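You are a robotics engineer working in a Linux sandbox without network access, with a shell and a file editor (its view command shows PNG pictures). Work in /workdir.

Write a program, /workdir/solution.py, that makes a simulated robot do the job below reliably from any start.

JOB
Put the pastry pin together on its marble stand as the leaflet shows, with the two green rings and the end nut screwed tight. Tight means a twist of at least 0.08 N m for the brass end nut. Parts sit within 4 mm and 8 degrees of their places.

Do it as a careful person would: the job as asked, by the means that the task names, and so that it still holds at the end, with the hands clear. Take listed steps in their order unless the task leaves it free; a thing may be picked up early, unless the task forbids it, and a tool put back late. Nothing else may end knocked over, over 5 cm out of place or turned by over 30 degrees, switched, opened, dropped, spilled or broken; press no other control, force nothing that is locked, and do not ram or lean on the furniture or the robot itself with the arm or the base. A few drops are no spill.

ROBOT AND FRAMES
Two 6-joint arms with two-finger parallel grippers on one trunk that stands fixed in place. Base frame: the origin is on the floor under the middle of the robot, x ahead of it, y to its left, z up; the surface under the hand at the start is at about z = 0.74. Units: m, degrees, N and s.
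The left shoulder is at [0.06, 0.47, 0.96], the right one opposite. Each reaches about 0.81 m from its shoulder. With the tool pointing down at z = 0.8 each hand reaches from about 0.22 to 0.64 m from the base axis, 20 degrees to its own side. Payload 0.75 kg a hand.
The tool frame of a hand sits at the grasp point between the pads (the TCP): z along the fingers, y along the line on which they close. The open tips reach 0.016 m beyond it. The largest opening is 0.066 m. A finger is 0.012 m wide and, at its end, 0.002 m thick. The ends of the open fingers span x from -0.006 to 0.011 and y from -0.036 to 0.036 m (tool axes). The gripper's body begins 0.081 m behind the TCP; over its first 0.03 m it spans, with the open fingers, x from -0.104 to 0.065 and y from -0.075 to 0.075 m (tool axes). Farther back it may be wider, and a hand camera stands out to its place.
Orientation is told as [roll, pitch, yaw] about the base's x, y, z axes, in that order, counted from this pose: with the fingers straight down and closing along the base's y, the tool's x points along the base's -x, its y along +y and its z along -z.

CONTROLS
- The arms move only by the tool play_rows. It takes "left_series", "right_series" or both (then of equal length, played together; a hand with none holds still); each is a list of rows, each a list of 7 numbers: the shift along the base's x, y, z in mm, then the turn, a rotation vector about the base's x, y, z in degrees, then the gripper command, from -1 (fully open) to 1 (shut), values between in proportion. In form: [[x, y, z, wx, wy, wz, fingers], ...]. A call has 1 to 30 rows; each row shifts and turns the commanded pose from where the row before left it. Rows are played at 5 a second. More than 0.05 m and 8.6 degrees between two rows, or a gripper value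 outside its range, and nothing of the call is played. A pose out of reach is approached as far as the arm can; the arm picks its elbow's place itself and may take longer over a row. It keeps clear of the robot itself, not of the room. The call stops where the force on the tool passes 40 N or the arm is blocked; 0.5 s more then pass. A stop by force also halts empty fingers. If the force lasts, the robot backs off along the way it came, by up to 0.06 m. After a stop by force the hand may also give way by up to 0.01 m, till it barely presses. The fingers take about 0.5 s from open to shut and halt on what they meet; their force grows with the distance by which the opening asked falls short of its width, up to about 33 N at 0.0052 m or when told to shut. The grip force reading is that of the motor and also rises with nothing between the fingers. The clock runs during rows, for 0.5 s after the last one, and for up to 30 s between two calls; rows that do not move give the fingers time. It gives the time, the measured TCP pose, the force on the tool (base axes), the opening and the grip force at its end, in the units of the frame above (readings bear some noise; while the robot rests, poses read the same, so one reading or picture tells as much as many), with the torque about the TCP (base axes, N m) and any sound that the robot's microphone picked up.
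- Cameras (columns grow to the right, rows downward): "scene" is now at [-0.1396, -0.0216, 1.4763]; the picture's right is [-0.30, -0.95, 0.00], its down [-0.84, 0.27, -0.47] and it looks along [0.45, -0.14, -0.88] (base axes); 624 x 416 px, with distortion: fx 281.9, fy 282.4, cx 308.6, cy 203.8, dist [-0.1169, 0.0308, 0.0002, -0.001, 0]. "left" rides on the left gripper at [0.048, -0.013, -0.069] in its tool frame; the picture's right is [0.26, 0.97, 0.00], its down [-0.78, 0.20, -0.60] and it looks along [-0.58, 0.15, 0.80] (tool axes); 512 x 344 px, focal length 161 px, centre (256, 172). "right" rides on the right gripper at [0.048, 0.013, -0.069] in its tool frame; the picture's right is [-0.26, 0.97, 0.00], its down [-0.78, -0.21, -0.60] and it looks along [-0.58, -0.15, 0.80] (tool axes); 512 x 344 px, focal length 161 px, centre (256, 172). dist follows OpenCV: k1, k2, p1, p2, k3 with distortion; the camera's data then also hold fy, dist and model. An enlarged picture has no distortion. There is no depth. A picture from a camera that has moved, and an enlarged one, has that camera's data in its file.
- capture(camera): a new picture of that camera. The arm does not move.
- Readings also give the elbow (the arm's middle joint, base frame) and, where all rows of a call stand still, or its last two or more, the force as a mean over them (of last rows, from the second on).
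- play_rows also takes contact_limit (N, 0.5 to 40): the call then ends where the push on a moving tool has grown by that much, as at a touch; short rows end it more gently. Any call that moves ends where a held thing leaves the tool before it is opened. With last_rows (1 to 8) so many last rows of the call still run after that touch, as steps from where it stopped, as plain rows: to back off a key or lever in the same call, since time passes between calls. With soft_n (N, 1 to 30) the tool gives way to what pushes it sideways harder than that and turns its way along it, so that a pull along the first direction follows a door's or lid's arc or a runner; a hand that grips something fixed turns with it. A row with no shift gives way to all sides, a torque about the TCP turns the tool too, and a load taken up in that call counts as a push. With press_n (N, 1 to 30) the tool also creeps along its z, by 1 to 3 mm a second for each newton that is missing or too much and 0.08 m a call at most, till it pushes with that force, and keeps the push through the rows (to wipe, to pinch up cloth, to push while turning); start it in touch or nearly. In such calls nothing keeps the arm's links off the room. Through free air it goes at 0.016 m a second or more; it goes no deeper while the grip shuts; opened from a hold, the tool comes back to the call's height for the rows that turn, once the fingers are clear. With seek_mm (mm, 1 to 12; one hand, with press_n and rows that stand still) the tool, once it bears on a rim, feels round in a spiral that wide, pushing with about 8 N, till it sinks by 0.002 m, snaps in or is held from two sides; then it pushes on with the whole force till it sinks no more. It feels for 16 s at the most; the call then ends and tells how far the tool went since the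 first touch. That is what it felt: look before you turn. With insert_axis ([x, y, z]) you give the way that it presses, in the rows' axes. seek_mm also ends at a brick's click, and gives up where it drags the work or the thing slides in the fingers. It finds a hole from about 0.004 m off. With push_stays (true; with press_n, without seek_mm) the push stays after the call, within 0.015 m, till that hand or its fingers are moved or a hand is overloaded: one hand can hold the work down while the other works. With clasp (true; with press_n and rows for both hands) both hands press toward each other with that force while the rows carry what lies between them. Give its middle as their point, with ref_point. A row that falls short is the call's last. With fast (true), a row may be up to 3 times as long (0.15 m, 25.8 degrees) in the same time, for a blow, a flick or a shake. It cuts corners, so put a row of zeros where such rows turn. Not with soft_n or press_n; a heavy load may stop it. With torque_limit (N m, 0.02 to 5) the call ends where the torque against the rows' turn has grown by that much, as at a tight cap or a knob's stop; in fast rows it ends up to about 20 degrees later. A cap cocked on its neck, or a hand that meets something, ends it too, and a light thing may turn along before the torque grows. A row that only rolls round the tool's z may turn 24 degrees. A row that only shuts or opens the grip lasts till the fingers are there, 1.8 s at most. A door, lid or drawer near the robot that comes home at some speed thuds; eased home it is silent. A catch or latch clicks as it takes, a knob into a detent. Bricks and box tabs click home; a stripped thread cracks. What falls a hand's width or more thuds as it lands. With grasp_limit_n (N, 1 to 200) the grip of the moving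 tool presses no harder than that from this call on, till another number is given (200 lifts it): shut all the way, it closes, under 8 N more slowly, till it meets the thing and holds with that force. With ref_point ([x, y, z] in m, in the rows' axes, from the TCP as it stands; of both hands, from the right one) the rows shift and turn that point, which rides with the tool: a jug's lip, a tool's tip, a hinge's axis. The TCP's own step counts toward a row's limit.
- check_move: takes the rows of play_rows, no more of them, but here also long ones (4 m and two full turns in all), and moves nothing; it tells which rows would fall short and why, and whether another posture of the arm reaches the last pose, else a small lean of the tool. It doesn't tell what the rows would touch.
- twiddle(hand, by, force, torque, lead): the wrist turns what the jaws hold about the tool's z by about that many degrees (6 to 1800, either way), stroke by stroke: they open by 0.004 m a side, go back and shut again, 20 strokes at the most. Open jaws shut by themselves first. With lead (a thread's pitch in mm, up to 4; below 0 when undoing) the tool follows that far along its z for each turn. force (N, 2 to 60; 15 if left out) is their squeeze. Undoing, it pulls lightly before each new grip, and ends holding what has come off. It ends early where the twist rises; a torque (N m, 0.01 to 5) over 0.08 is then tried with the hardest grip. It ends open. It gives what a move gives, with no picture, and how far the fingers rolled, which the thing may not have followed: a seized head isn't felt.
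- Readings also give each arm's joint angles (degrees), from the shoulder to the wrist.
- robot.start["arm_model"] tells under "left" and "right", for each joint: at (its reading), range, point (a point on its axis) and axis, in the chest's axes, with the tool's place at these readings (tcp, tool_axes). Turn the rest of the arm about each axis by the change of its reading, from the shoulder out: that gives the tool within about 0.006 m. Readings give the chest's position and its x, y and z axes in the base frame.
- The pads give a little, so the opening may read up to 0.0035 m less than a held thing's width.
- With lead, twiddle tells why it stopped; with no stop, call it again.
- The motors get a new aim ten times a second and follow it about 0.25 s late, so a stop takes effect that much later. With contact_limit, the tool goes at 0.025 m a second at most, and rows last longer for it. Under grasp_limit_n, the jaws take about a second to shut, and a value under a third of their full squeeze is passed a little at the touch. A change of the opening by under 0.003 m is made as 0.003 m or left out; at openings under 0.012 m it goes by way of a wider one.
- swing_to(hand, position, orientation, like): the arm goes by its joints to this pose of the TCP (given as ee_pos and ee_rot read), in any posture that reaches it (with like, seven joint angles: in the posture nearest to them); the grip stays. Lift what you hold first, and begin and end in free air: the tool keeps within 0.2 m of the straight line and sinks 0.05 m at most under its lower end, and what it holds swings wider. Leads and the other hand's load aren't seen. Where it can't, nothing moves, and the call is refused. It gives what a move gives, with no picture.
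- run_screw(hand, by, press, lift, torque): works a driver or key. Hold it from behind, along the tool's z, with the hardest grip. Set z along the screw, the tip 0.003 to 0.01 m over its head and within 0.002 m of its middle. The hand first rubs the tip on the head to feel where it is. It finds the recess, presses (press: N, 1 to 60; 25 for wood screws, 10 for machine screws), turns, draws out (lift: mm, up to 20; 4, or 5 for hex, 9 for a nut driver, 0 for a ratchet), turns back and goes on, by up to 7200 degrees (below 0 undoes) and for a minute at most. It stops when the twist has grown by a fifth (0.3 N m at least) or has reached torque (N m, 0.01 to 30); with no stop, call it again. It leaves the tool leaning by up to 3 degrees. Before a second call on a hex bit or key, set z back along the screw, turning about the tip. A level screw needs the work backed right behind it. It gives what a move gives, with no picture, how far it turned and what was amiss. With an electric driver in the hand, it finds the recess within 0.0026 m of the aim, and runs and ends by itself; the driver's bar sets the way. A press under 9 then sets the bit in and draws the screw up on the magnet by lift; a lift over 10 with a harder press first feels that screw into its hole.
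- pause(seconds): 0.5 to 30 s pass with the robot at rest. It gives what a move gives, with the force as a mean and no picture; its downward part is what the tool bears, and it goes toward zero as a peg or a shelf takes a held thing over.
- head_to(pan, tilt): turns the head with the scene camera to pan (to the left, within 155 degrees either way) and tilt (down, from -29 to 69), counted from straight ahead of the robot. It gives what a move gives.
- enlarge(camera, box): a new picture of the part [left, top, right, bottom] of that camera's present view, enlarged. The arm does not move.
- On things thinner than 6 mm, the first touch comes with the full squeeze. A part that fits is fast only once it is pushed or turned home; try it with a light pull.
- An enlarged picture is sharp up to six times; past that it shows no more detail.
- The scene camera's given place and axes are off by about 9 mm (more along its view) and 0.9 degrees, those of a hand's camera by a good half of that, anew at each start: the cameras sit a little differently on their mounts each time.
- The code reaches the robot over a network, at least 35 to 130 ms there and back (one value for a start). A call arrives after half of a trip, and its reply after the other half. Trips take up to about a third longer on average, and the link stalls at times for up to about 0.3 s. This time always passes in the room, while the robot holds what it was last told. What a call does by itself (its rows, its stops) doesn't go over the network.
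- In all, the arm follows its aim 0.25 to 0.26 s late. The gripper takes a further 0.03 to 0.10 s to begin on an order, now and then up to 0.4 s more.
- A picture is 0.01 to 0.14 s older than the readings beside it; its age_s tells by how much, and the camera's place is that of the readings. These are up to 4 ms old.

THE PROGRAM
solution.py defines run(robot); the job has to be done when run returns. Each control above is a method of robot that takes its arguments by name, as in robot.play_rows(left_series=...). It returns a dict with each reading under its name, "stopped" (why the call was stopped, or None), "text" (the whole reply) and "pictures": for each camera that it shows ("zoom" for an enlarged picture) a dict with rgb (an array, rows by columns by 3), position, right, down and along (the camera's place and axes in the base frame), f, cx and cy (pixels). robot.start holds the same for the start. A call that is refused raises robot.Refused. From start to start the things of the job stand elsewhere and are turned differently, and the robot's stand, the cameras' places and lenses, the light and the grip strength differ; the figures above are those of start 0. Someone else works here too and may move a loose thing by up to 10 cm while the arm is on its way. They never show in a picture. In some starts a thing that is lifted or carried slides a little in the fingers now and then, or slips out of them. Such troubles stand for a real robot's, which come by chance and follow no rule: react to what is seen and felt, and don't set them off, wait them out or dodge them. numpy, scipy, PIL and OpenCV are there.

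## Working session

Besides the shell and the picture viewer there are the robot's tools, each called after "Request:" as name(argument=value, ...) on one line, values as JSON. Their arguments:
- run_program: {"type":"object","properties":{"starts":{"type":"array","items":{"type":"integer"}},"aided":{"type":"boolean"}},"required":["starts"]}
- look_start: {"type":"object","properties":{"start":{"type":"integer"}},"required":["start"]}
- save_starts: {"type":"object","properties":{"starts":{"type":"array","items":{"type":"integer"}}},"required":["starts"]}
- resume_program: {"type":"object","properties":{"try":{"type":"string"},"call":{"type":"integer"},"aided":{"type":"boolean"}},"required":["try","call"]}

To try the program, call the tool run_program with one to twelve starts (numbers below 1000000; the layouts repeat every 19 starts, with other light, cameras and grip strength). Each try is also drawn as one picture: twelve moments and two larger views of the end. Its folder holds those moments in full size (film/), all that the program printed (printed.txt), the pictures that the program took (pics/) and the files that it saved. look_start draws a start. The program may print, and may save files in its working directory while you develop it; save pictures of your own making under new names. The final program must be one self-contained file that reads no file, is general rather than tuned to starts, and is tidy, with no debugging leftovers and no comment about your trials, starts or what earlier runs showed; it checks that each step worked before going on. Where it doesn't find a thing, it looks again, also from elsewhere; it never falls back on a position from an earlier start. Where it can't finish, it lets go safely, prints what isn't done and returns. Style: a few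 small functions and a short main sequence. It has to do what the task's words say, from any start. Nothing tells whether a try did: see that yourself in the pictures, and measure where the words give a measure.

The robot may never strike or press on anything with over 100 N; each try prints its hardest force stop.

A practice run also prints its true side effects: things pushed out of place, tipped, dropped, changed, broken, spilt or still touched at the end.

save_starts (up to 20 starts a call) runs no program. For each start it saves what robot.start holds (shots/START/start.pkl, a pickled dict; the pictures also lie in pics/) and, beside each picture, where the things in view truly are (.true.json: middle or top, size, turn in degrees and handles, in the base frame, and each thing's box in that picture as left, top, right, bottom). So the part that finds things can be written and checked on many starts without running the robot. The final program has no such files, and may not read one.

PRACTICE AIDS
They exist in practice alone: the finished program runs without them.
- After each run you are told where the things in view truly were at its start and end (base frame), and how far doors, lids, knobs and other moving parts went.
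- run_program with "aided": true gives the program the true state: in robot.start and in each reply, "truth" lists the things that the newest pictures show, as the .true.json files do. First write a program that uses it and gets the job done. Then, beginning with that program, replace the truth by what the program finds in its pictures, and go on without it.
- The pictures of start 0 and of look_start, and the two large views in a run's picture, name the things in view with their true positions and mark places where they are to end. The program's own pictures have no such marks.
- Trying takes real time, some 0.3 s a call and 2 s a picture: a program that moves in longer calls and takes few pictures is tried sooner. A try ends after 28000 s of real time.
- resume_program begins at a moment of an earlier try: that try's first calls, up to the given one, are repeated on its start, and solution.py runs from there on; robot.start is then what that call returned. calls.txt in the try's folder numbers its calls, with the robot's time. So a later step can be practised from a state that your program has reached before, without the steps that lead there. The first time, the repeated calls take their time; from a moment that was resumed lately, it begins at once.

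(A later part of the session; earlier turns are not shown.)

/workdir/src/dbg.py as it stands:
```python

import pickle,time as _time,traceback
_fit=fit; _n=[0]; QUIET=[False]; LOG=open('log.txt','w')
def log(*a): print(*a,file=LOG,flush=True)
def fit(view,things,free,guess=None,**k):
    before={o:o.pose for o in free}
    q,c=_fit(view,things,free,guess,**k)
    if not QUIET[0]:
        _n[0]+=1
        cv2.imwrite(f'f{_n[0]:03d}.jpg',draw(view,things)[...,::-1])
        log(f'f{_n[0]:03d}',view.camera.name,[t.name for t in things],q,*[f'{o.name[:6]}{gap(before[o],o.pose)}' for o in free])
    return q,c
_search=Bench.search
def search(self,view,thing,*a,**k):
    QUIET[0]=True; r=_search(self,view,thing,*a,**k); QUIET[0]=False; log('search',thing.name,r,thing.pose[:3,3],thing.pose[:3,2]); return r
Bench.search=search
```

View /workdir/v/a.png

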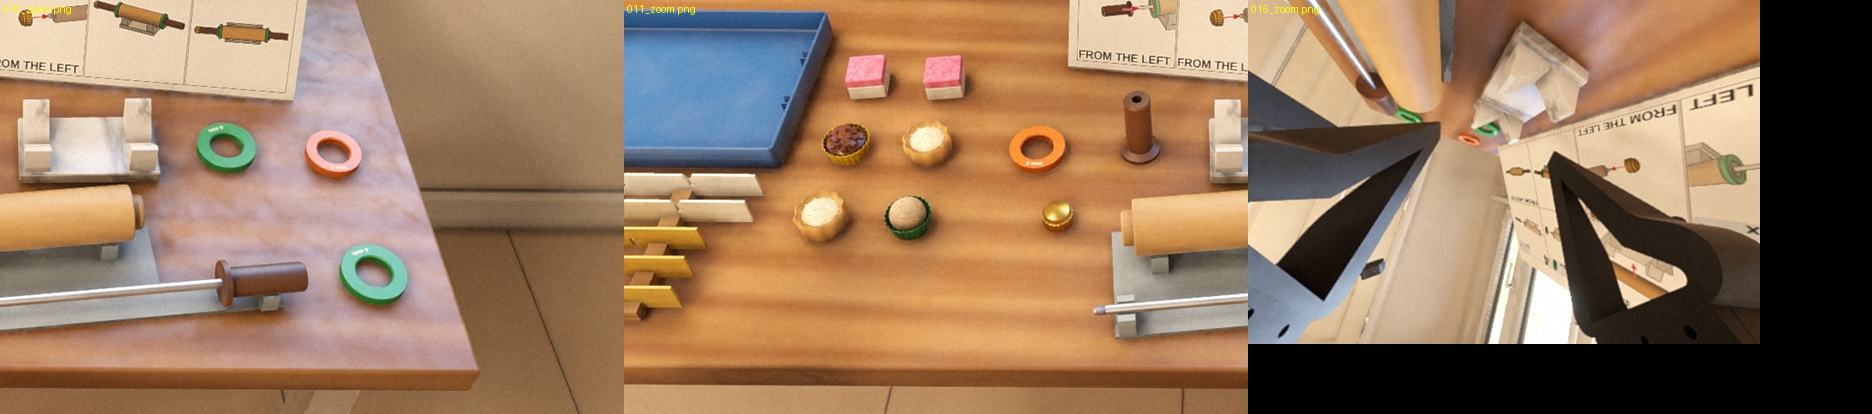

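```bash
cd /workdir && ls && wc -l src/* && cat mk.sh && cat src/a_geom.py
```

```text
E.pkl
an1.py
an2.py
an3.py
base.py
cal.pkl
exp.py
lib.py
m1.py
m2.py
m3.py
m4.py
m5.py
m6.py
m7.py
mk.sh
pics
runs
shots
solution.py
src
start0
t1.py
t2.py
t3.py
tile.py
v
vis.py
  180 src/a_geom.py
  170 src/b_arm.py
  151 src/c_vis.py
  264 src/d_bench.py
   16 src/dbg.py
   13 src/dbg_draw.py
   20 src/x_cal.py
   27 src/x_collect.py
   18 src/x_fric.py
  859 total
#!/bin/bash
cd /workdir/src
cat a_geom.py b_arm.py c_vis.py d_bench.py $(ls e_task.py 2>/dev/null) dbg_draw.py > ../lib.py
cat ../lib.py dbg.py $1 > ../solution.py
"""Put the pastry pin together on its stand.

Lengths are in mm, angles in degrees, and poses are 4 x 4 matrices in the base frame.
Every part is found by fitting a model of its edges to the pictures.
"""
import cv2
import numpy as np
from numpy.linalg import inv, norm
from scipy.linalg import block_diag
from scipy.spatial import ConvexHull
from scipy.spatial.transform import Rotation

TABLE = 740.0


class Trouble(Exception):
    """A step could not be done."""


# ---------------------------------------------------------------- geometry

def unit(v):
    return v / np.maximum(norm(v, axis=-1, keepdims=True), 1e-12)


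def pose(position, rotation=np.eye(3)):
    matrix = np.eye(4)
    matrix[:3, :3], matrix[:3, 3] = rotation, position
    return matrix


def shift(x=0, y=0, z=0):
    return pose([x, y, z])


def twist(six):
    return pose(six[:3], cv2.Rodrigues(np.radians(np.array(six[3:], float)))[0])


def turn(x=0, y=0, z=0):
    return twist([0, 0, 0, x, y, z])


def gap(start, end):
    """The shift and the rotation vector that take one pose to another."""
    spin = Rotation.from_matrix(end[:3, :3] @ start[:3, :3].T)
    return np.r_[end[:3, 3] - start[:3, 3], spin.as_rotvec(degrees=True)]


def nudged(start, six):
    return pose(start[:3, 3] + six[:3], twist(six)[:3, :3] @ start[:3, :3])


def carry(matrix, points):
    return points @ matrix[:3, :3].T + matrix[:3, 3]


def grid(*axes):
    return np.stack(np.meshgrid(*axes), -1).reshape(-1, len(axes)).astype(float)


def lying(x, y, height, heading):
    """The pose of a thing whose z is level and whose y points up."""
    return shift(x, y, TABLE + height) @ turn(z=heading + 90) @ turn(x=90)


# ---------------------------------------------------------------- shapes

class Lathe:
    """A body turned about z, given by the (z, radius) corners of its outside and its bore."""

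    def __init__(self, outer, bore=()):
        self.outer, self.bore = np.array(outer, float), np.array(bore, float).reshape(-1, 2)
        self.corners = np.vstack([self.circle(z, r, 12)[0] for z, r in self.outer])
        levels = np.arange(self.outer[0, 0], self.outer[-1, 0], 8)
        self.cloud = np.vstack([self.corners] + [self.circle(z, np.interp(z, *self.outer.T), 12)[0] for z in levels])

    @staticmethod
    def circle(z, radius, count):
        angle = np.arange(count) * 2 * np.pi / count
        c, s = np.cos(angle), np.sin(angle)
        return np.c_[c * radius, s * radius, 0 * c + z], np.c_[-s, c, 0 * c]

    def edges(self, eye):
        """Points on the rims and on the outline as seen from eye, with their directions."""
        found = [self.circle(z, r, int(16 + 1.5 * r)) for z, r in np.vstack([self.outer, self.bore])]
        for (z0, r0), (z1, r1) in zip(self.outer, self.outer[1:]):
            if r0 == r1 and z1 - z0 > 3:
                z = np.linspace(z0, z1, int(6 + (z1 - z0) / 5))[1:-1]
                for sign in (1, -1):
                    angle = np.arctan2(eye[1], eye[0]) + sign * np.arccos(r0 / max(r0, norm(eye[:2])))
                    found.append((grid([r0 * np.cos(angle)], [r0 * np.sin(angle)], z), grid([0], [0], 0 * z + 1)))
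        return [np.vstack(column) for column in zip(*found)]

    def hides(self, eye, points):
        steps = np.minimum(np.geomspace(0.5, 250, 60), norm(eye - points, axis=1)[:, None])
        along = points[:, None] + unit(eye - points)[:, None] * steps[..., None]
        radius, z = norm(along[..., :2], axis=2), along[..., 2]
        inside = (z > self.outer[0, 0] + 0.1) & (z < self.outer[-1, 0] - 0.1)
        inside &= radius < np.interp(z, *self.outer.T) - 0.1
        if len(self.bore):
            inside &= radius > np.interp(z, *self.bore.T) + 0.1
        return inside.any(1)


class Solid:
    """A body made of convex pieces, with the straight edges by which it is known."""

    def __init__(self, pieces, lines=(), cloud=None):
        self.pieces = [np.array(piece, float) for piece in pieces]
        self.corners = np.vstack(self.pieces)
        self.planes = [np.unique(ConvexHull(piece).equations.round(6), axis=0) for piece in self.pieces]
        self.points = self.directions = np.zeros((0, 3))
        for a, b in np.array(lines, float):
            steps = np.linspace(0, 1, int(min(6 + norm(b - a) / 4, 40)))[1:-1, None]
            self.points = np.vstack([self.points, a + steps * (b - a)])
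            self.directions = np.vstack([self.directions, 0 * steps + unit(b - a)])
        self.cloud = self.points if cloud is None else cloud

    def edges(self, eye):
        return self.points, self.directions

    def hides(self, eye, points):
        hidden = np.zeros(len(points), bool)
        for planes in self.planes:
            height = points @ planes[:, :3].T + planes[:, 3] + 0.1
            rate = (eye - points) @ planes[:, :3].T + 1e-9
            enter = np.where(rate < 0, -height / rate, 0).max(1)
            leave = np.where(rate > 0, -height / rate, 1).min(1)
            hidden |= np.maximum(enter, 0) < np.minimum(leave, 1)
        return hidden

    def distances(self, points):
        """How near the points come to each piece."""
        return np.array([(points @ p[:, :3].T + p[:, 3]).max(1).min(initial=99) for p in self.planes])


def stand_shape():
    pieces, lines = [grid([-36, 36], [0, 12.7], [-65, 65])], []
    rim = [(36, 65), (36, -65), (-36, -65), (-36, 65), (36, 65)]
    lines += [((a, y, b), (c, y, d)) for y in (2.9, 12.7) for (a, b), (c, d) in zip(rim, rim[1:])]
    vee = [(-32, 12.7), (-32, 43.2), (-27.2, 43.2), (0, 16), (27.2, 43.2), (32, 43.2), (32, 12.7)]
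    for ends in ((36, 60), (-36, -60)):
        pieces += [[(x, y, z) for x, y in half + [(0, 12.7)] for z in ends] for half in (vee[:4], vee[3:])]
        lines += [((*a, z), (*b, z)) for z in ends for a, b in zip(vee, vee[1:])]
        lines += [((*a, ends[0]), (*a, ends[1])) for a in vee[1:-1]]
    return Solid(pieces, lines)


def finger_shape(opening):
    marks = np.array([[9.0, 0.12, 15.84], [-0.8, 0, 15.41], [3.0, 1.58, -2.51], [-21.6, 4.96, -50],
                      [20.2, 3.62, -38], [13.1, 3.46, -45], [-12.6, 5.12, -52], [8.7, 0.79, 17],
                      [20.6, 21.87, -38]])
    body = np.vstack([grid([-0.8, 9], [0.3, 2], [15.5]), grid([-21, 24], [5.3, 24], [-48]),
                      grid([36], [6, 24], [-55]), grid([-20, 30], [7, 25], [-81])])
    pieces, lines = [], []
    for mirror in ([1, 1, 1], [1, -1, 1]):
        pieces.append((body + [0, opening / 2, 0]) * mirror)
        lines += list(((marks + [0, opening / 2, 0]) * mirror)[[[0, 1], [1, 3], [0, 4], [2, 5], [2, 6], [7, 8]]])
    return Solid(pieces, lines)


def leaflet_shape():
    """A card that leans back by 30 degrees from its lower edge."""
    corners = grid([0, -4], [2, 306], [-210, 210])
    lines = [((0, 2, -210), (0, 2, 0)), ((0, 2, 0), (0, 2, 210))] + [((0, 2, z), (0, 60, z)) for z in (-210, 210)]
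    face = grid([0], np.arange(2, 307, 16), np.arange(-210, 211, 15))
    return Solid([carry(turn(z=30), corners)], carry(turn(z=30), np.array(lines)), carry(turn(z=30), face))


STAND, LEAFLET = stand_shape(), leaflet_shape()
BARREL = Lathe([(-90, 13.5), (-88.5, 15), (-80.01, 15), (-80, 24), (80, 24), (80.01, 15), (88.5, 15), (90, 13.5)],
               [(-90, 8), (-84, 4.4), (84, 4.4), (90, 8)])
RING = Lathe([(-4.5, 28), (4.5, 28)], [(-4.5, 16.7), (-3.2, 15.4), (3.2, 15.4), (4.5, 16.7)])
GRIP = [(0, 19), (5, 19), (5.01, 12.5), (67.7, 12.5), (70, 11)]
HANDLE = Lathe(GRIP, [(0, 4.5), (70, 4.5)])
AXLE = Lathe([(-260, 3), (-259, 4), (-0.01, 4)] + GRIP)
NUT = Lathe([(0, 13), (11, 13), (16, 11), (18, 5)])
BULK = Solid([grid([-28, 24], [-75, 75], [-110, -81]), grid([40, 66], [-24, 24], [-90, -65]),
              grid([-104, -58], [-23, 23], [-130, -90]), grid([-25, 25], [-30, 30], [-230, -110])])
```

```bash
cd /workdir && cat src/b_arm.py
```

```text
# ---------------------------------------------------------------- the arms

UPPER_ARM, FOREARM, HAND = np.array([59.55, 0, 300]), 300, 199.7
LOWEST = np.array([-170, -99, 16, -170, 8, -170])
HIGHEST = np.array([170, 66, 173, 170, 121, 170])
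SAG, FRICTION = np.array([[0, -1.0, -0.47, 0, -0.08, 0], [0.27, 0.66, 0.44, 0.1, 0.1, 0.18]])
AIM_NOISE = np.array([0.12, 0.12, 0.17, 0.25, 0.16, 0.28])
LOCAL_ERROR = (0.7, 0.7, 0.7, 0.2, 0.2, 0.2)
CAMERA_MOUNT = {'right': [47.8, 12.65, -69.7, -25.67, -33.38, 100.8],
                'left': [47.8, -12.65, -69.7, -31.14, -23.99, 72.44]}


class Arm:
    """An arm that makes up for the errors of its readings and for the friction in its joints.

    `error` holds what the pictures tell about the readings: six joint offsets, a shift of
    the shoulder, and a small twist of the tool that is good near the last picture only.
    `lead` holds, for each joint, how far its aim must lie ahead: for sag and for friction.
    """

    def __init__(self, robot, name):
        self.robot, self.name, self.side = robot, name, 1 if name == 'left' else -1
        chest = pose(np.array(robot.start['chest position']) * 1000, np.array(robot.start['chest axes']).T)
        self.shoulder = chest @ pose(np.array(robot.start['arm_model'][name]['point'][1]) * 1000)
        self.signs = np.array([-self.side, 1, 1, -self.side, 1, -self.side])
        self.home = np.array([0, -20, 118, 0, 80, 0.0])
        self.error, self.doubt = np.zeros(15), spread(*[2] * 6, 15, 15, 8, *LOCAL_ERROR)
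        self.lead = np.c_[SAG, FRICTION]
        self.lead_doubt = np.array([np.diag([0.25, w / 5]) ** 2 for w in FRICTION])
        self.grip, self.load = -1, None
        self.read(robot.start)
        self.sent, self.seen_from = self.forward(self.joints), self.joints
        self.camera = Thing(name, place=twist(CAMERA_MOUNT[name]), on=self)

    def forward(self, q):
        upper = turn(z=q[0]) @ turn(y=q[1])
        wrist = upper @ pose(UPPER_ARM) @ turn(y=q[2]) @ shift(z=FOREARM)
        return self.shoulder @ wrist @ turn(z=q[3]) @ turn(y=q[4]) @ turn(z=q[5]) @ shift(z=HAND)

    def tool_at(self, q):
        return pose(self.error[6:9]) @ self.forward(q + self.error[:6]) @ twist(self.error[9:])

    @property
    def pose(self):
        return self.tool_at(self.joints)

    def solve(self, target):
        """The joint readings at which the tool truly has this pose; None if out of reach."""
        wrist = inv(self.shoulder) @ pose(-self.error[6:9]) @ target @ inv(twist(self.error[9:])) @ shift(z=-HAND)
        (x, y, z), upper = wrist[:3, 3], norm(UPPER_ARM)
        cosine = (x * x + y * y + z * z - upper ** 2 - FOREARM ** 2) / (2 * upper * FOREARM)
        if abs(cosine) >= 1:
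            return None
        bend, kink = np.arccos(cosine), np.arctan2(UPPER_ARM[0], UPPER_ARM[2])
        lean = np.arctan2(np.hypot(x, y), z) - np.arctan2(FOREARM * np.sin(bend), upper + FOREARM * cosine)
        q = np.degrees([np.arctan2(y, x), lean - kink, bend + kink])
        m = turn(y=-q[1] - q[2]) @ turn(z=-q[0]) @ wrist
        rest = np.arctan2([m[1, 2], np.hypot(m[0, 2], m[1, 2]), m[2, 1]], [m[0, 2], m[2, 2], -m[2, 0]])
        q = np.r_[q, np.degrees(rest)] - self.error[:6]
        return q if (q > LOWEST).all() and (q < HIGHEST).all() else None

    def read(self, reply):
        """Take in a reply; the tool's position is read more finely than the joints and refines them."""
        q = np.delete(reply[self.name + '_joint angles'], 2) * self.signs
        tool = self.forward(q)
        slope = np.array([self.forward(q + d)[:3, 3] - tool[:3, 3] for d in np.eye(6) * 0.01]).T * 100
        miss = np.array(reply[self.name + '_ee_pos']) * 1000 - tool[:3, 3]
        self.joints = q + slope.T @ np.linalg.solve(slope @ slope.T + np.eye(3), miss)
        self.opening = reply[self.name + '_gripper_width'] * 1000
        self.reply = reply

    def play(self, aims, **options):
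        """Send the joints through these aims; tell whether the robot played them all."""
        for first in range(0, len(aims), 30):
            rows = []
            for aim in aims[first:first + 30]:
                step = gap(self.sent, self.forward(aim))
                step = np.r_[step[:3].round(1), step[3:].round(2)]
                self.sent = nudged(self.sent, step)
                rows.append([*map(float, step), self.grip])
            self.read(self.robot.play_rows(**{self.name + '_series': rows}, **options))
            if self.reply['stopped']:
                self.sent = self.forward(self.joints + self.lead[:, 0])
                return False
        return True

    def follow(self, path, learn=True):
        """Move along a path of joint readings, each joint's aim leading it by its friction."""
        sag, friction = self.lead.T
        ways, way = [], np.zeros(6)
        for step in np.diff([self.joints, *path], axis=0):
            way = np.where(abs(step) > 0.02, np.sign(step), way)
            ways.append(way)
        aims = [q + sag + friction * w for q, w in zip([self.joints, *path], [ways[0], *ways])]
        moved = norm(path[-1] - self.joints)
        done = self.play([*aims[len(path) == 1:], aims[-1], aims[-1]])
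        if done and learn:
            self.learn_lead(aims[-1] - self.joints, way, moved)
        return done

    def learn_lead(self, needed, way, moved):
        for j, doubt in enumerate(self.lead_doubt):
            doubt += np.diag([min(0.02 + 0.006 * moved, 0.3), min(0.005 + 0.001 * moved, 0.03)]) ** 2
            if way[j]:
                row = np.array([1, way[j]])
                gain = doubt @ row / (row @ doubt @ row + AIM_NOISE[j] ** 2)
                self.lead[j] += gain * (needed[j] - row @ self.lead[j])
                doubt -= np.outer(gain, row @ doubt)
        self.lead[:, 1] = self.lead[:, 1].clip(0.3 * FRICTION, 2.5 * FRICTION)

    def relax(self):
        """Aim at the middle of the joints' friction, so that the arm does not creep while it waits."""
        self.play([self.joints + self.lead[:, 0]])

    def line(self, target, stride=10, learn=True):
        """Move the tool straight to the target, about stride mm in a row."""
        start = self.pose
        whole = gap(start, target)
        count = max(1, int(norm(whole[:3]) / stride), int(norm(whole[3:]) / 3))
        path = [self.solve(nudged(start, whole * (k + 1) / count)) for k in range(count)]
        if any(q is None for q in path) or abs(np.diff([self.joints, *path], axis=0)).max() > 45:
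            raise Trouble(f'the {self.name} arm cannot reach along its way')
        return self.follow(path, learn)

    def settle(self, target, within=1.0, stride=10, learn=True):
        """Go to the target and correct until the tool is there."""
        for _ in range(8):
            self.line(target, stride, learn)
            miss = gap(self.pose, target)
            if norm(miss[:3]) < within and norm(miss[3:]) < within * 0.6:
                break
        return norm(miss[:3])

    def sweep(self, stops):
        """The path that leads joint by joint through these postures."""
        path = [self.joints]
        for stop in stops:
            way = stop - path[-1]
            pace = max(norm(gap(self.forward(q), self.forward(q + way / 20)) / ([28] * 3 + [6] * 3))
                       for q in np.linspace(path[-1], stop, 8))
            path += list(np.linspace(path[-1], stop, int(pace * 20) + 2)[1:])
        return path[1:]

    def go_home(self):
        """Swing to the home posture; this also tells the program where the robot's aim lies."""
        tool = self.forward(self.home)
        angles = Rotation.from_matrix((tool @ turn(y=180))[:3, :3]).as_euler('xyz', degrees=True)
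        self.read(self.robot.swing_to(hand=self.name, position=(tool[:3, 3] / 1000).tolist(), orientation=angles.tolist(),
                                      like=np.insert(self.home * self.signs, 2, 0).tolist()))
        self.sent = tool

    def set_fingers(self, opening, **options):
        self.grip = float(np.clip(1 - opening / 33, -1, 1))
        self.read(self.robot.play_rows(**{self.name + '_series': [[0] * 6 + [self.grip]] * 3}, **options))

    def fingers(self):
        return Thing('fingers', finger_shape(self.opening), on=self)

    def view(self, points, screens=()):
        """A picture of these points from the hand's camera."""
        kept = np.exp(-norm(self.joints - self.seen_from) / 60)
        fade = np.r_[np.ones(9), np.full(6, kept)]
        self.error, self.seen_from = self.error * fade, self.joints
        self.doubt = self.doubt * np.outer(fade, fade) + (1.02 - kept ** 2) * spread(*[0] * 9, *LOCAL_ERROR)
        lens = self.robot.start['pictures'][self.name]
        reply = enlarged(self.robot, self.name, lens, carry(inv(self.camera.pose), points), 2.2)
        self.read(reply)
        return View(self.camera, reply['pictures']['zoom'], [self.fingers(), *screens])
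```

```bash
cd /workdir && cat src/c_vis.py
```

```text
# ---------------------------------------------------------------- seeing

class Thing:
    """A shape that stands in the room or rides on another thing or on an arm."""

    def __init__(self, name, shape=None, place=np.eye(4), on=None):
        self.name, self.shape, self.local, self.on, self.error = name, shape, place, on, np.zeros(6)

    @property
    def pose(self):
        return (self.on.pose @ self.local if self.on else self.local) @ twist(self.error)

    def put(self, place, on=None):
        self.local, self.on, self.error = inv(on.pose) @ place if on else place, on, np.zeros(6)


class View:
    """A picture without distortion, and the camera that took it."""

    def __init__(self, camera, picture, screens=()):
        self.camera, self.screens, self.rgb, self.focal = camera, list(screens), picture['rgb'], picture['f']
        self.centre = np.array([picture['cx'], picture['cy']]) - 0.5
        self.size = np.array(self.rgb.shape[1::-1])
        self.image = cv2.GaussianBlur(np.sqrt(self.rgb.astype(np.float32) + 4) * 16, (0, 0), 0.8)
        self.maps = None

    def pixels(self, points):
        return points[..., :2] / np.maximum(points[..., 2:], 1) * self.focal + self.centre

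    def project(self, points):
        return self.pixels(carry(inv(self.camera.pose), points))

    def outline(self, thing, others, border=-4):
        """The thing's edge points that nothing hides, in its own frame, and their normals in the picture."""
        eye, place = self.camera.pose[:3, 3], thing.pose
        points, directions = thing.shape.edges(carry(inv(place), eye))
        world = carry(place, points)
        pixels = self.project(world)
        along = unit(self.project(carry(place, points + directions * 0.1)) - pixels)
        seen = (pixels > -border).all(1) & (pixels < self.size + border).all(1)
        for other in {thing, *others, *self.screens}:
            back = inv(other.pose)
            seen[seen] = ~other.shape.hides(carry(back, eye), carry(back, world[seen]))
        return points[seen], along[seen, ::-1] * [-1, 1]

    def match(self, pixels, normals, span):
        """How far along each normal the nearest clear edge lies, and how clear it is."""
        steps = np.arange(-span - 1, span + 1.5, 0.5)
        colours = 0
        for aside in (-1.5, 0, 1.5):
            spots = (pixels + aside * normals[:, ::-1] * [1, -1])[:, None] + steps[:, None] * normals[:, None]
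            colours += cv2.remap(self.image, np.float32(spots), None, cv2.INTER_LINEAR, None, cv2.BORDER_REPLICATE)
        slope = norm(colours[:, 4:] - colours[:, :-4], axis=2) / 6
        before, here, after, steps = slope[:, :-2], slope[:, 1:-1], slope[:, 2:], steps[3:-3]
        merit = (here >= after) * (here > before) * np.sqrt(here) * np.exp(-2 * (steps / span) ** 2)
        best = np.arange(len(pixels)), merit.argmax(1)
        a, b, c = before[best], here[best], after[best]
        return steps[best[1]] + 0.25 * ((a - c) / (a - 2 * b + c - 1e-6)).clip(-1, 1), (merit[best] > 0) * b * b / (b * b + 9)

    def scores(self, things, shifts):
        """How well the picture's edges suit the things at each of many shifts."""
        if self.maps is None:
            across, down = [cv2.Sobel(self.image, cv2.CV_32F, *d, scale=1 / 8) for d in ((1, 0), (0, 1))]
            self.maps = []
            for c, s in np.float32([(np.cos(a), np.sin(a)) for a in np.arange(12) * np.pi / 12]):
                edge = (norm(across * c + down * s, axis=2) - 1.5 * norm(down * c - across * s, axis=2)).clip(0)
                edge = cv2.GaussianBlur(cv2.dilate(edge / (edge + 4), np.ones((5, 5))), (0, 0), 1.7)
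                self.maps.append(np.pad(edge, 1, constant_values=0.2))
        back = inv(self.camera.pose)
        shifts = np.float32(shifts @ back[:3, :3].T).T
        marks = []
        for thing in things:
            points, normals = self.outline(thing, things, border=200)
            marks += zip(carry(back @ thing.pose, points), np.arctan2(normals[:, 1], normals[:, 0]))
        marks, total = marks[::len(marks) // 130 + 1], np.zeros(shifts.shape[1])
        for point, angle in marks:
            moved = shifts + np.float32(point)[:, None]
            spots = moved[:2] * (self.focal / moved[2].clip(1)) + np.float32(self.centre[:, None] + 1.5)
            column, row = spots.astype(int).clip(0, self.size[:, None] + 1)
            total += self.maps[round(angle * 12 / np.pi) % 12][row, column]
        return total / max(len(marks), 1)


def spread(*sigmas):
    return np.diag(np.array(sigmas, float) ** 2)


def fit(view, things, free, guess=None, spans=(9, 6, 4, 2.5, 2)):
    """Adjust the errors of `free` ({owner: covariance}) until the things' edges lie on the picture's.

    `guess` moves all the things roughly to where they are seen. Returns the share of each
    thing's edges that is found in the picture, and the covariance that is left.
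    """
    start = np.concatenate([owner.error for owner in free])
    values, vectors = np.linalg.eigh(block_diag(*free.values()))
    basis = vectors[:, values > 1e-9] * np.sqrt(values[values > 1e-9])
    ends = np.cumsum([len(owner.error) for owner in free])

    def pixels(x, outlines, move=np.eye(4)):
        for owner, error in zip(free, np.split(start + basis @ x, ends)):
            owner.error = error
        return view.project(np.vstack([carry(move @ t.pose, o[0]) for t, o in zip(things, outlines)]))

    x = np.zeros(basis.shape[1])
    for k, span in enumerate(spans if guess is None else (50, *spans)):
        outlines = [view.outline(thing, things) for thing in things]
        now, normals = pixels(x, outlines), np.vstack([o[1] for o in outlines])
        if len(now) < 15:
            return np.zeros(len(things)), None
        if k == 0 and guess is not None:
            miss, weight = ((pixels(x, outlines, guess) - now) * normals).sum(1), np.ones(len(now))
        else:
            miss, weight = view.match(now, normals, span)
        slope = np.array([((pixels(x + d, outlines) - now) * normals).sum(1) for d in np.eye(len(x)) * 1e-3]).T * 1e3
        step = 0 * x
        for softness in (2, 4, 4, 4):
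            weighted = slope.T * weight / (1 + ((miss - slope @ step) * softness / span) ** 2) / 4
            information = weighted @ slope + np.eye(len(x))
            step = np.linalg.solve(information, weighted @ miss - x)
        x = x + step
        pixels(x, outlines)
    found = np.split(weight * (abs(miss) < 1.1), np.cumsum([len(o[0]) for o in outlines])[:-1])
    return np.array([f.sum() / max(len(f), 30) for f in found]), basis @ inv(information) @ basis.T


def enlarged(robot, name, lens, points, most):
    """An enlarged picture of the points (given in the camera's frame); lens is a plain picture."""
    size = np.array(lens['rgb'].shape[1::-1])
    flat = points[:, :2] / points[:, 2:].clip(10)
    flat = flat * (1 + lens.get('dist', [0])[0] * (flat ** 2).sum(1, keepdims=True).clip(0, 1))
    spots = (flat * lens['f'] + [lens['cx'], lens['cy']]).clip(0, size)
    half = size / 2 * np.clip(max(np.ptp(spots, axis=0) / size), 1 / most, 1)
    middle = ((spots.max(0) + spots.min(0)) / 2).clip(half, size - half)
    box = [int(edge) for edge in np.r_[middle - half, middle + half]]
    return robot.enlarge(camera=name, box=box)


def joined(pictures):
    """One wide picture out of several enlarged ones of the same view."""
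    focal = pictures[0]['f']
    corners = np.vstack([(np.array([(0, 0), p['rgb'].shape[1::-1]]) - [p['cx'], p['cy']]) * focal / p['f'] for p in pictures])
    centre, size = -corners.min(0), np.ptp(corners, axis=0).astype(int)
    rgb = np.zeros((size[1], size[0], 3), np.uint8)
    for border in (cv2.BORDER_REPLICATE, cv2.BORDER_TRANSPARENT):
        for p in pictures:
            scale = focal / p['f']
            warp = np.c_[np.eye(2) * scale, centre - 0.5 - scale * (np.array([p['cx'], p['cy']]) - 0.5)]
            cv2.warpAffine(p['rgb'], warp, tuple(size.tolist()), rgb, borderMode=border)
    return {'rgb': rgb, 'f': focal, 'cx': centre[0], 'cy': centre[1]}
```

```bash
cd /workdir && cat src/d_bench.py
```

```text
# ---------------------------------------------------------------- what stands where

AXIS_HEIGHT = 49.9
SURVEYED = grid(np.arange(-190, 191, 3), np.arange(-420, 421, 3), [0])
LEVEL = spread(9, 0.5, 9, 0.3, 3, 0)
UPRIGHT = spread(9, 9, 0.3, 0.3, 0.3, 0)
TINTS = {'green ring': lambda green, blue, light: (green > 0.45) & (blue < 0.42),
         'loose handle': lambda green, blue, light: (light < -0.3) & (green < 0.1),
         'end nut': lambda green, blue, light: (blue < -0.3) & (green > -0.2)}


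class Bench:
    """The arms and all that is known about the table."""

    def __init__(self, robot):
        self.robot = robot
        self.arms = self.left, self.right = Arm(robot, 'left'), Arm(robot, 'right')
        self.head, self.lens = Thing('scene'), None
        self.stand, self.leaflet = Thing('stand', STAND), Thing('leaflet', LEAFLET)
        self.barrel, self.axle = Thing('barrel', BARREL), Thing('axle', AXLE)
        self.handle, self.nut = Thing('loose handle', HANDLE), Thing('end nut', NUT)
        self.rings = [Thing('green ring', RING), Thing('green ring', RING)]
        self.things, self.clutter = [], np.zeros((0, 3))

    def scene_view(self, *regions):
        """A picture from the head that takes in all these sets of points."""
        back = inv(self.head.pose)
        replies = [enlarged(self.robot, 'scene', self.lens, carry(back, points), 6) for points in regions]
        return View(self.head, joined([reply['pictures']['zoom'] for reply in replies]))

    def table_view(self):
        return self.scene_view(*[grid([260, 640], span, [TABLE, TABLE + 60]) for span in ([-440, 20], [-20, 440])])

    def survey(self, tilt):
        """Find everything from the head; the large things also set the camera's pose right."""
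        self.robot.head_to(pan=0, tilt=tilt)
        self.lens = picture = self.robot.capture(camera='scene')['pictures']['scene']
        axes = Rotation.from_matrix(np.c_[picture['right'], picture['down'], picture['along']])
        self.head.put(pose(np.array(picture['position']) * 1000, axes.as_matrix()))
        view, self.things = self.table_view(), []
        if not self.search(view, self.stand, spread(9, 14, 9, 0, 3, 0)):
            return False
        level = shift(z=TABLE - self.stand.pose[2, 3])
        for thing in (self.stand, self.head):
            thing.put(level @ thing.pose)
        if not all(self.search(view, thing) for thing in (self.barrel, self.axle)):
            return False
        fit(view, self.things, {self.head: spread(9, 9, 9, 0.9, 0.9, 0.9), self.stand: spread(9, 0, 9, 0, 3, 0),
                                self.barrel: LEVEL, self.axle: LEVEL})
        if not all(self.search(view, thing) for thing in [self.handle, self.nut] + self.rings):
            return False
        self.search(view, self.leaflet)
        self.map_clutter(view)
        return True

    def resting_poses(self, thing):
        """The ways in which the thing may rest, the usual ones first, with how they may vary."""
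        across, around = range(63, 118, 3), range(0, 360, 6)
        if thing is self.stand:
            return [([lying(450, 0, 0, h) for h in across], LEVEL)]
        if thing is self.leaflet:
            return [([lying(*self.stand.pose[:2, 3] + [110, 0], 0, h) for h in across], LEVEL)]
        if thing is self.barrel:
            return [([lying(450, 0, 41, h) for h in across], LEVEL)]
        if thing is self.axle:
            return [([lying(450, 0, 26, h - 180) @ shift(z=95) for h in across], LEVEL)]
        return [([shift(450, 0, TABLE - thing.shape.outer[0, 0])], UPRIGHT)]

    def search(self, view, thing, doubt=None):
        """Look for the thing all over the table."""
        others = [other for other in self.things if other not in (thing, self.leaflet)]
        tinted = self.tinted(view, thing)
        region = SURVEYED / 2.8 if thing is self.leaflet else SURVEYED
        for places, usual in self.resting_poses(thing):
            scores, tried, view.screens = [], [], []
            for place in places:
                thing.put(place)
                spots = view.project(carry(place, thing.shape.corners.mean(0)) + region)
                share = cv2.remap(cv2.blur(tinted, (31, 31)), np.float32(spots).reshape(-1, 127, 2), None, cv2.INTER_LINEAR)
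                scores.append(view.scores([thing], region) * share.ravel().clip(0, 0.2))
            scores, view.screens = np.array(scores), others
            for _ in range(6):
                k, spot = np.unravel_index(scores.argmax(), scores.shape)
                scores[:, norm(region - region[spot], axis=1) < 15] = 0
                thing.put(pose(region[spot]) @ places[k])
                if all(norm(thing.pose[:3, 3] - other.pose[:3, 3]) > 15 for other in others):
                    quality = fit(view, [thing], {thing: usual if doubt is None else doubt})[0][0]
                    tried.append((quality * min(1, tinted[silhouette(view, thing) > 0].mean() / 0.45), thing.pose))
            merit, place = max(tried, key=lambda entry: entry[0], default=(0, None))
            if merit > 0.45:
                thing.put(place)
                self.things += [thing] * (thing not in self.things)
                return True
        return False

    @staticmethod
    def tinted(view, thing):
        """Which pixels have the thing's colour, judged against the table's."""
        if thing.name not in TINTS:
            return np.ones(view.rgb.shape[:2], np.float32)
        red, green, blue = np.log(cv2.GaussianBlur(view.rgb, (0, 0), 1) + 6.0).transpose(2, 0, 1)
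        table = tuple(view.project(SURVEYED[::50] * 0.7 + [470, 40, TABLE]).astype(int).clip(0, view.size - 1).T[::-1])
        return np.float32(TINTS[thing.name](*[c - np.median(c[table]) for c in (green - red, blue - green, green)]))

    def map_clutter(self, view):
        """Take every sharp edge that no known thing explains for something low that stands there."""
        slope = norm(np.dstack([cv2.Sobel(view.image, cv2.CV_32F, *d, scale=1 / 8) for d in ((1, 0), (0, 1))]), axis=2)
        for thing in self.things:
            slope[cv2.dilate(silhouette(view, thing), np.ones((11, 11))) > 0] = 0
        spots = grid(np.arange(240, 660, 7), np.arange(-480, 481, 7), [TABLE])
        column, row = view.project(spots).astype(int).clip(0, view.size - 1).T
        spots = spots[cv2.dilate(slope, np.ones((7, 7)))[row, column] > 9]
        self.clutter = np.vstack([spots + [0, 0, height] for height in (12, 29)])

    def obstacles(self, *but):
        clouds = [carry(thing.pose, thing.shape.cloud) for thing in self.things if thing not in but]
        return np.vstack(clouds + [self.clutter])

    def look(self, arm, things, free, reach=6, turns=(0,), least=0.45):
        """Measure things with the hand's camera; this corrects both their poses and the arm's."""
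        corners = np.vstack([carry(thing.pose, thing.shape.corners) for thing in things])
        margin = grid(*[[-reach - 8, reach + 8]] * 2, [0])
        view = arm.view((corners[:, None] + margin).reshape(-1, 3), [t for t in self.things if t not in things])
        steps = np.arange(-reach, reach + 0.1, 1 + reach / 40)
        shifts = grid(steps, steps, np.linspace(-1, 1, 5) * min(reach, 5 + reach / 5))
        return self.measure(view, things, {arm: arm.doubt, **free}, shifts, turns, least)

    @staticmethod
    def measure(view, things, free, shifts, turns=(0,), least=0.45):
        """Search the shifts and turns, fit from the best, and keep the result if it is good."""
        before = {owner: owner.error for owner in free}
        centre, eye, found = pose(things[0].pose[:3, 3]), view.camera, []
        for angle in turns:
            spin = centre @ turn(z=angle) @ inv(centre)
            view.camera = Thing('trial', place=inv(spin) @ eye.pose)
            scores = view.scores(things, shifts @ spin[:3, :3])
            found.append((scores.max(), pose(shifts[scores.argmax()]) @ spin))
        view.camera = eye
        quality, doubt = fit(view, things, free, max(found, key=lambda entry: entry[0])[1])
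        for owner in free:
            if quality[0] < least:
                owner.error = before[owner]
            elif isinstance(owner, Arm):
                owner.doubt = doubt[:15, :15]
            else:
                owner.put(owner.pose, owner.on)
        return quality[0] >= least


def heading_of(thing):
    return np.degrees(np.arctan2(thing.pose[1, 2], thing.pose[0, 2]))


def silhouette(view, thing):
    mask = np.zeros(view.rgb.shape[:2], np.uint8)
    corners = view.project(carry(thing.pose, thing.shape.corners)).astype(np.int32)
    return cv2.fillConvexPoly(mask, cv2.convexHull(corners), 1)


# ---------------------------------------------------------------- planning

def hold(station, tilt, pinch=(2, 0, 12)):
    """A part's pose in the tool that pinches its axis at `station`, leaning from it by `tilt`."""
    return pose(pinch) @ turn(x=180) @ turn(y=tilt) @ shift(z=-station)


def clearance(tool, points, *solids):
    """The room round each piece of the solids, which are given in the tool's frame."""
    near = carry(inv(tool), points[norm(points - tool[:3, 3], axis=1) < 270])
    return np.concatenate([solid.distances(near) for solid in solids])


def heights(tool, solid):
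    return np.array([carry(tool, piece)[:, 2].min() - TABLE for piece in solid.pieces])


def cost(arm, tool, fingers, points):
    """How cramped and how strained the arm is with its tool at this pose."""
    q = arm.solve(tool)
    if q is None or heights(tool, BULK).min() < 8:
        return np.inf
    room = clearance(tool, points, fingers, BULK)
    room[2:] = np.minimum(room[2:], heights(tool, BULK))
    crowding = ((np.array([8, 8, 20, 20, 20, 20]) - room).clip(0) ** 2).sum() / 10 + 30 * (room < 2).sum()
    strain = np.array([45 - q[2], 25 - q[4], abs(q[3]) - 140, abs(q[5]) - 145]).clip(0)
    return crowding + (strain ** 2).sum() / 25 + norm(q - arm.home) / 100


def best_spin(arm, places, held, points, opening=66, step=10):
    """The cheapest turn about the part's axis for taking it through the places, and its cost."""
    fingers = finger_shape(opening)
    costs = []
    for spin in range(0, 360, step):
        tools = [place @ turn(z=spin) @ inv(held) for place in places]
        reached = all(arm.solve(tool) is not None for tool in tools)
        costs.append((max(cost(arm, tool, fingers, points) for tool in tools) if reached else np.inf, spin))
    return min(costs)


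def travel(bench, arm, target):
    """Swing the arm to the target on the lowest way that keeps clear of things."""
    goal, points = arm.solve(target), bench.obstacles(arm.load)
    if goal is None:
        raise Trouble(f'the {arm.name} arm cannot reach its goal')
    solids = [finger_shape(arm.opening), BULK]
    if arm.load:
        solids.append(Solid([carry(inv(arm.pose) @ arm.load.pose, arm.load.shape.corners)]))

    def room(q):
        tool = arm.tool_at(q)
        return min(clearance(tool, points, *solids).min(), *[heights(tool, solid).min() for solid in solids])

    def raised(tool, rise):
        inward = unit((arm.shoulder[:3, 3] - tool[:3, 3]) * [1, 1, 0])
        return arm.solve(pose(inward * rise / 3 + [0, 0, rise]) @ tool)

    enough, ways = min(30, room(arm.joints) - 3, room(goal) - 3), []
    for rises in sorted(grid(*[[0, 40, 90, 160]] * 2), key=sum):
        stops = [raised(tool, rise) for tool, rise in zip((arm.pose, target), rises) if rise]
        if all(stop is not None for stop in stops):
            path = arm.sweep(stops + [goal])
            ways.append((min(map(room, path)), path))
            if ways[-1][0] >= enough:
                break
    arm.follow(max(ways, key=lambda way: way[0])[1])


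def go_home(bench, arm):
    travel(bench, arm, arm.tool_at(arm.home))
    arm.relax()


# ---------------------------------------------------------------- calibration

def calibrate_camera(arm):
    """Find how the hand's camera sits on its mount from where it sees the fingers."""
    for opening in (66, 40, 55):
        arm.set_fingers(opening)
        view = View(arm.camera, arm.robot.capture(camera=arm.name)['pictures'][arm.name])
        free = {arm.camera: spread(5, 5, 5, 0.5, 0.5, 0.5)}
        if Bench.measure(view, [arm.fingers()], free, grid(*[np.arange(-16, 17, 1.6)] * 3), least=0.65):
            return
    raise Trouble(f'the {arm.name} camera does not show the fingers')


def calibrate_joints(bench, arm):
    """Look at the stand from postures that differ as much as they can."""
    centre = shift(*bench.stand.pose[:2, 3], TABLE + 25)
    points, fingers = bench.obstacles(), finger_shape(66)
    tools = [centre @ turn(z=spin) @ inv(hold(0, tilt, (10, 0, 115))) for tilt in (-45, -25, 20, 35) for spin in range(0, 360, 15)]
    tools = [tool for tool in tools if cost(arm, tool, fingers, points) < 12 and clearance(tool, points, fingers, BULK).min() > 38]
    visited, seen = [arm.home + [0, 0, 0, 0, 0, 0]], 0
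    while seen < 4:
        tools = [tool for tool in tools if arm.solve(tool) is not None]
        if not tools or len(visited) > 9:
            raise Trouble(f'the {arm.name} hand cannot see the stand')
        apart = [min(norm((arm.solve(tool) - q) * [3, 2, 2, 1, 1, 0.7]) for q in visited) for tool in tools]
        travel(bench, arm, tools.pop(np.argmax(apart) if seen else np.argmin(apart)))
        visited.append(arm.joints)
        reach, turns = (28, (-3, 0, 3)) if seen else (50, (-7, -3.5, 0, 3.5, 7))
        seen += bench.look(arm, [bench.stand, bench.barrel], {bench.barrel: spread(1.5, 1.5, 1.5, 0.3, 0.5, 0)}, reach, turns)
    go_home(bench, arm)
```

```bash
cd /workdir && cat src/dbg_draw.py src/dbg.py src/x_cal.py t3.py tile.py
```

```text
np.set_printoptions(precision=2,suppress=True,linewidth=220)
def draw(view,things,k=1):
    im=cv2.resize(view.rgb,None,fx=k,fy=k,interpolation=cv2.INTER_CUBIC)
    for t in things:
        for p in view.project(carry(t.pose,view.outline(t,things)[0])):
            cv2.circle(im,tuple(int(a) for a in ((p+.5)*k-.5)*16),int(10),(255,0,255),-1,cv2.LINE_AA,4)
    return im
def sheet(name,ims,cols=2):
    h=max(i.shape[0] for i in ims); w=max(i.shape[1] for i in ims); rows=-(-len(ims)//cols)
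    W=np.zeros((h*rows,w*cols,3),np.uint8)
    for k,i in enumerate(ims): W[h*(k//cols):,w*(k%cols):][:i.shape[0],:i.shape[1]]=i
    cv2.imwrite(name,W[...,::-1])

import pickle,time as _time,traceback
_fit=fit; _n=[0]; QUIET=[False]; LOG=open('log.txt','w')
def log(*a): print(*a,file=LOG,flush=True)
def fit(view,things,free,guess=None,**k):
    before={o:o.pose for o in free}
    q,c=_fit(view,things,free,guess,**k)
    if not QUIET[0]:
        _n[0]+=1
        cv2.imwrite(f'f{_n[0]:03d}.jpg',draw(view,things)[...,::-1])
        log(f'f{_n[0]:03d}',view.camera.name,[t.name for t in things],q,*[f'{o.name[:6]}{gap(before[o],o.pose)}' for o in free])
    return q,c
_search=Bench.search
def search(self,view,thing,*a,**k):
    QUIET[0]=True; r=_search(self,view,thing,*a,**k); QUIET[0]=False; log('search',thing.name,r,thing.pose[:3,3],thing.pose[:3,2]); return r
Bench.search=search

def run(robot):
    bench=Bench(robot)
    for arm in bench.arms: arm.go_home(); calibrate_camera(arm)
    T={t['name']:np.array(t['centre'])*1000 for t in robot.start['truth']}
    print(bench.survey(46))
    for arm in bench.arms:
        calibrate_joints(bench,arm); log(arm.error,np.sqrt(np.diag(arm.doubt)))
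    a=bench.left; off=bench.stand.pose[:3,3]-T['marble pin stand']; off[2]=0; out=[]
    for name in('brass end nut','loose pin handle'):
      c=T[name]+off
      for tilt,d in((33,60),(0,50),(-25,55)):
        if 'handle' in name: d+=25
        h=hold(0,tilt,(2,0,d)) if tilt<30 else hold(d,tilt); cs,sp=best_spin(a,[pose(c)],h,bench.obstacles())
        log(name,tilt,cs,sp)
        if cs>50: continue
        travel(bench,a,pose(c)@turn(z=sp)@inv(h))
        r=enlarged(robot,'left',robot.start['pictures']['left'],carry(inv(a.camera.pose),c+grid(*[[-1,1]]*3)*(20 if 'nut' in name else 36)),6); a.read(r)
        out.append((name,r['pictures']['zoom'],a.camera.pose,c))
    pickle.dump(out,open('close.pkl','wb'))
from lib import *
import pickle,glob,time
ims=[]
for f in sorted(glob.glob('runs/013*/survey.pkl')):
    pics,truth,start=pickle.load(open(f,'rb'))
    class R:
        k=0
        def head_to(s,**k): pass
        def capture(s,camera): return {'pictures':{'scene':pics[0]}}
        def enlarge(s,**k): s.k+=1; return {'pictures':{'zoom':pics[2+s.k%2]}}
    R.start=start; b=Bench(R()); t0=time.time(); ok=b.survey(46)
    T={}
    for t in start['truth']: T.setdefault(t['name'],[]).append(np.array(t['centre'])*1000)
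    off=b.stand.pose[:3,3]-T['marble pin stand'][0]
    print(f[9:16],ok,round(time.time()-t0),off[:2],*[min(norm((t.pose[:3,3]-off-c)[:2]) for c in T[n]).round(1) for t,n in((b.barrel,'pin barrel'),(b.handle,'loose pin handle'),(b.nut,'brass end nut'),(b.rings[0],'green gauge ring'),(b.rings[1],'green gauge ring'),(b.leaflet,'pastry pin leaflet'))],b.barrel.pose[2,3].round(1),b.axle.pose[2,3].round(1),b.axle.pose[2,2].round(3),len(b.clutter))
    v=b.table_view(); im=draw(v,b.things)
    for p in v.project(b.clutter[:len(b.clutter)//2]-[0,0,12]): cv2.circle(im,tuple(p.astype(int)),1,(0,255,255),-1)
    ims.append(im)
sheet('v/a.png',ims[1:3],1)
import sys
from PIL import Image, ImageDraw
out=sys.argv[1]; cols=int(sys.argv[2]); fs=sys.argv[3:]
ims=[Image.open(f).convert('RGB') for f in fs]
w=max(i.width for i in ims); h=max(i.height for i in ims)
rows=(len(ims)+cols-1)//cols
W=Image.new('RGB',(w*cols,h*rows))
for k,i in enumerate(ims):
    W.paste(i,(w*(k%cols),h*(k//cols)))
    ImageDraw.Draw(W).text((w*(k%cols)+3,h*(k//cols)+3),fs[k].split('/')[-1],fill=(255,255,0))
W.save(out)
```

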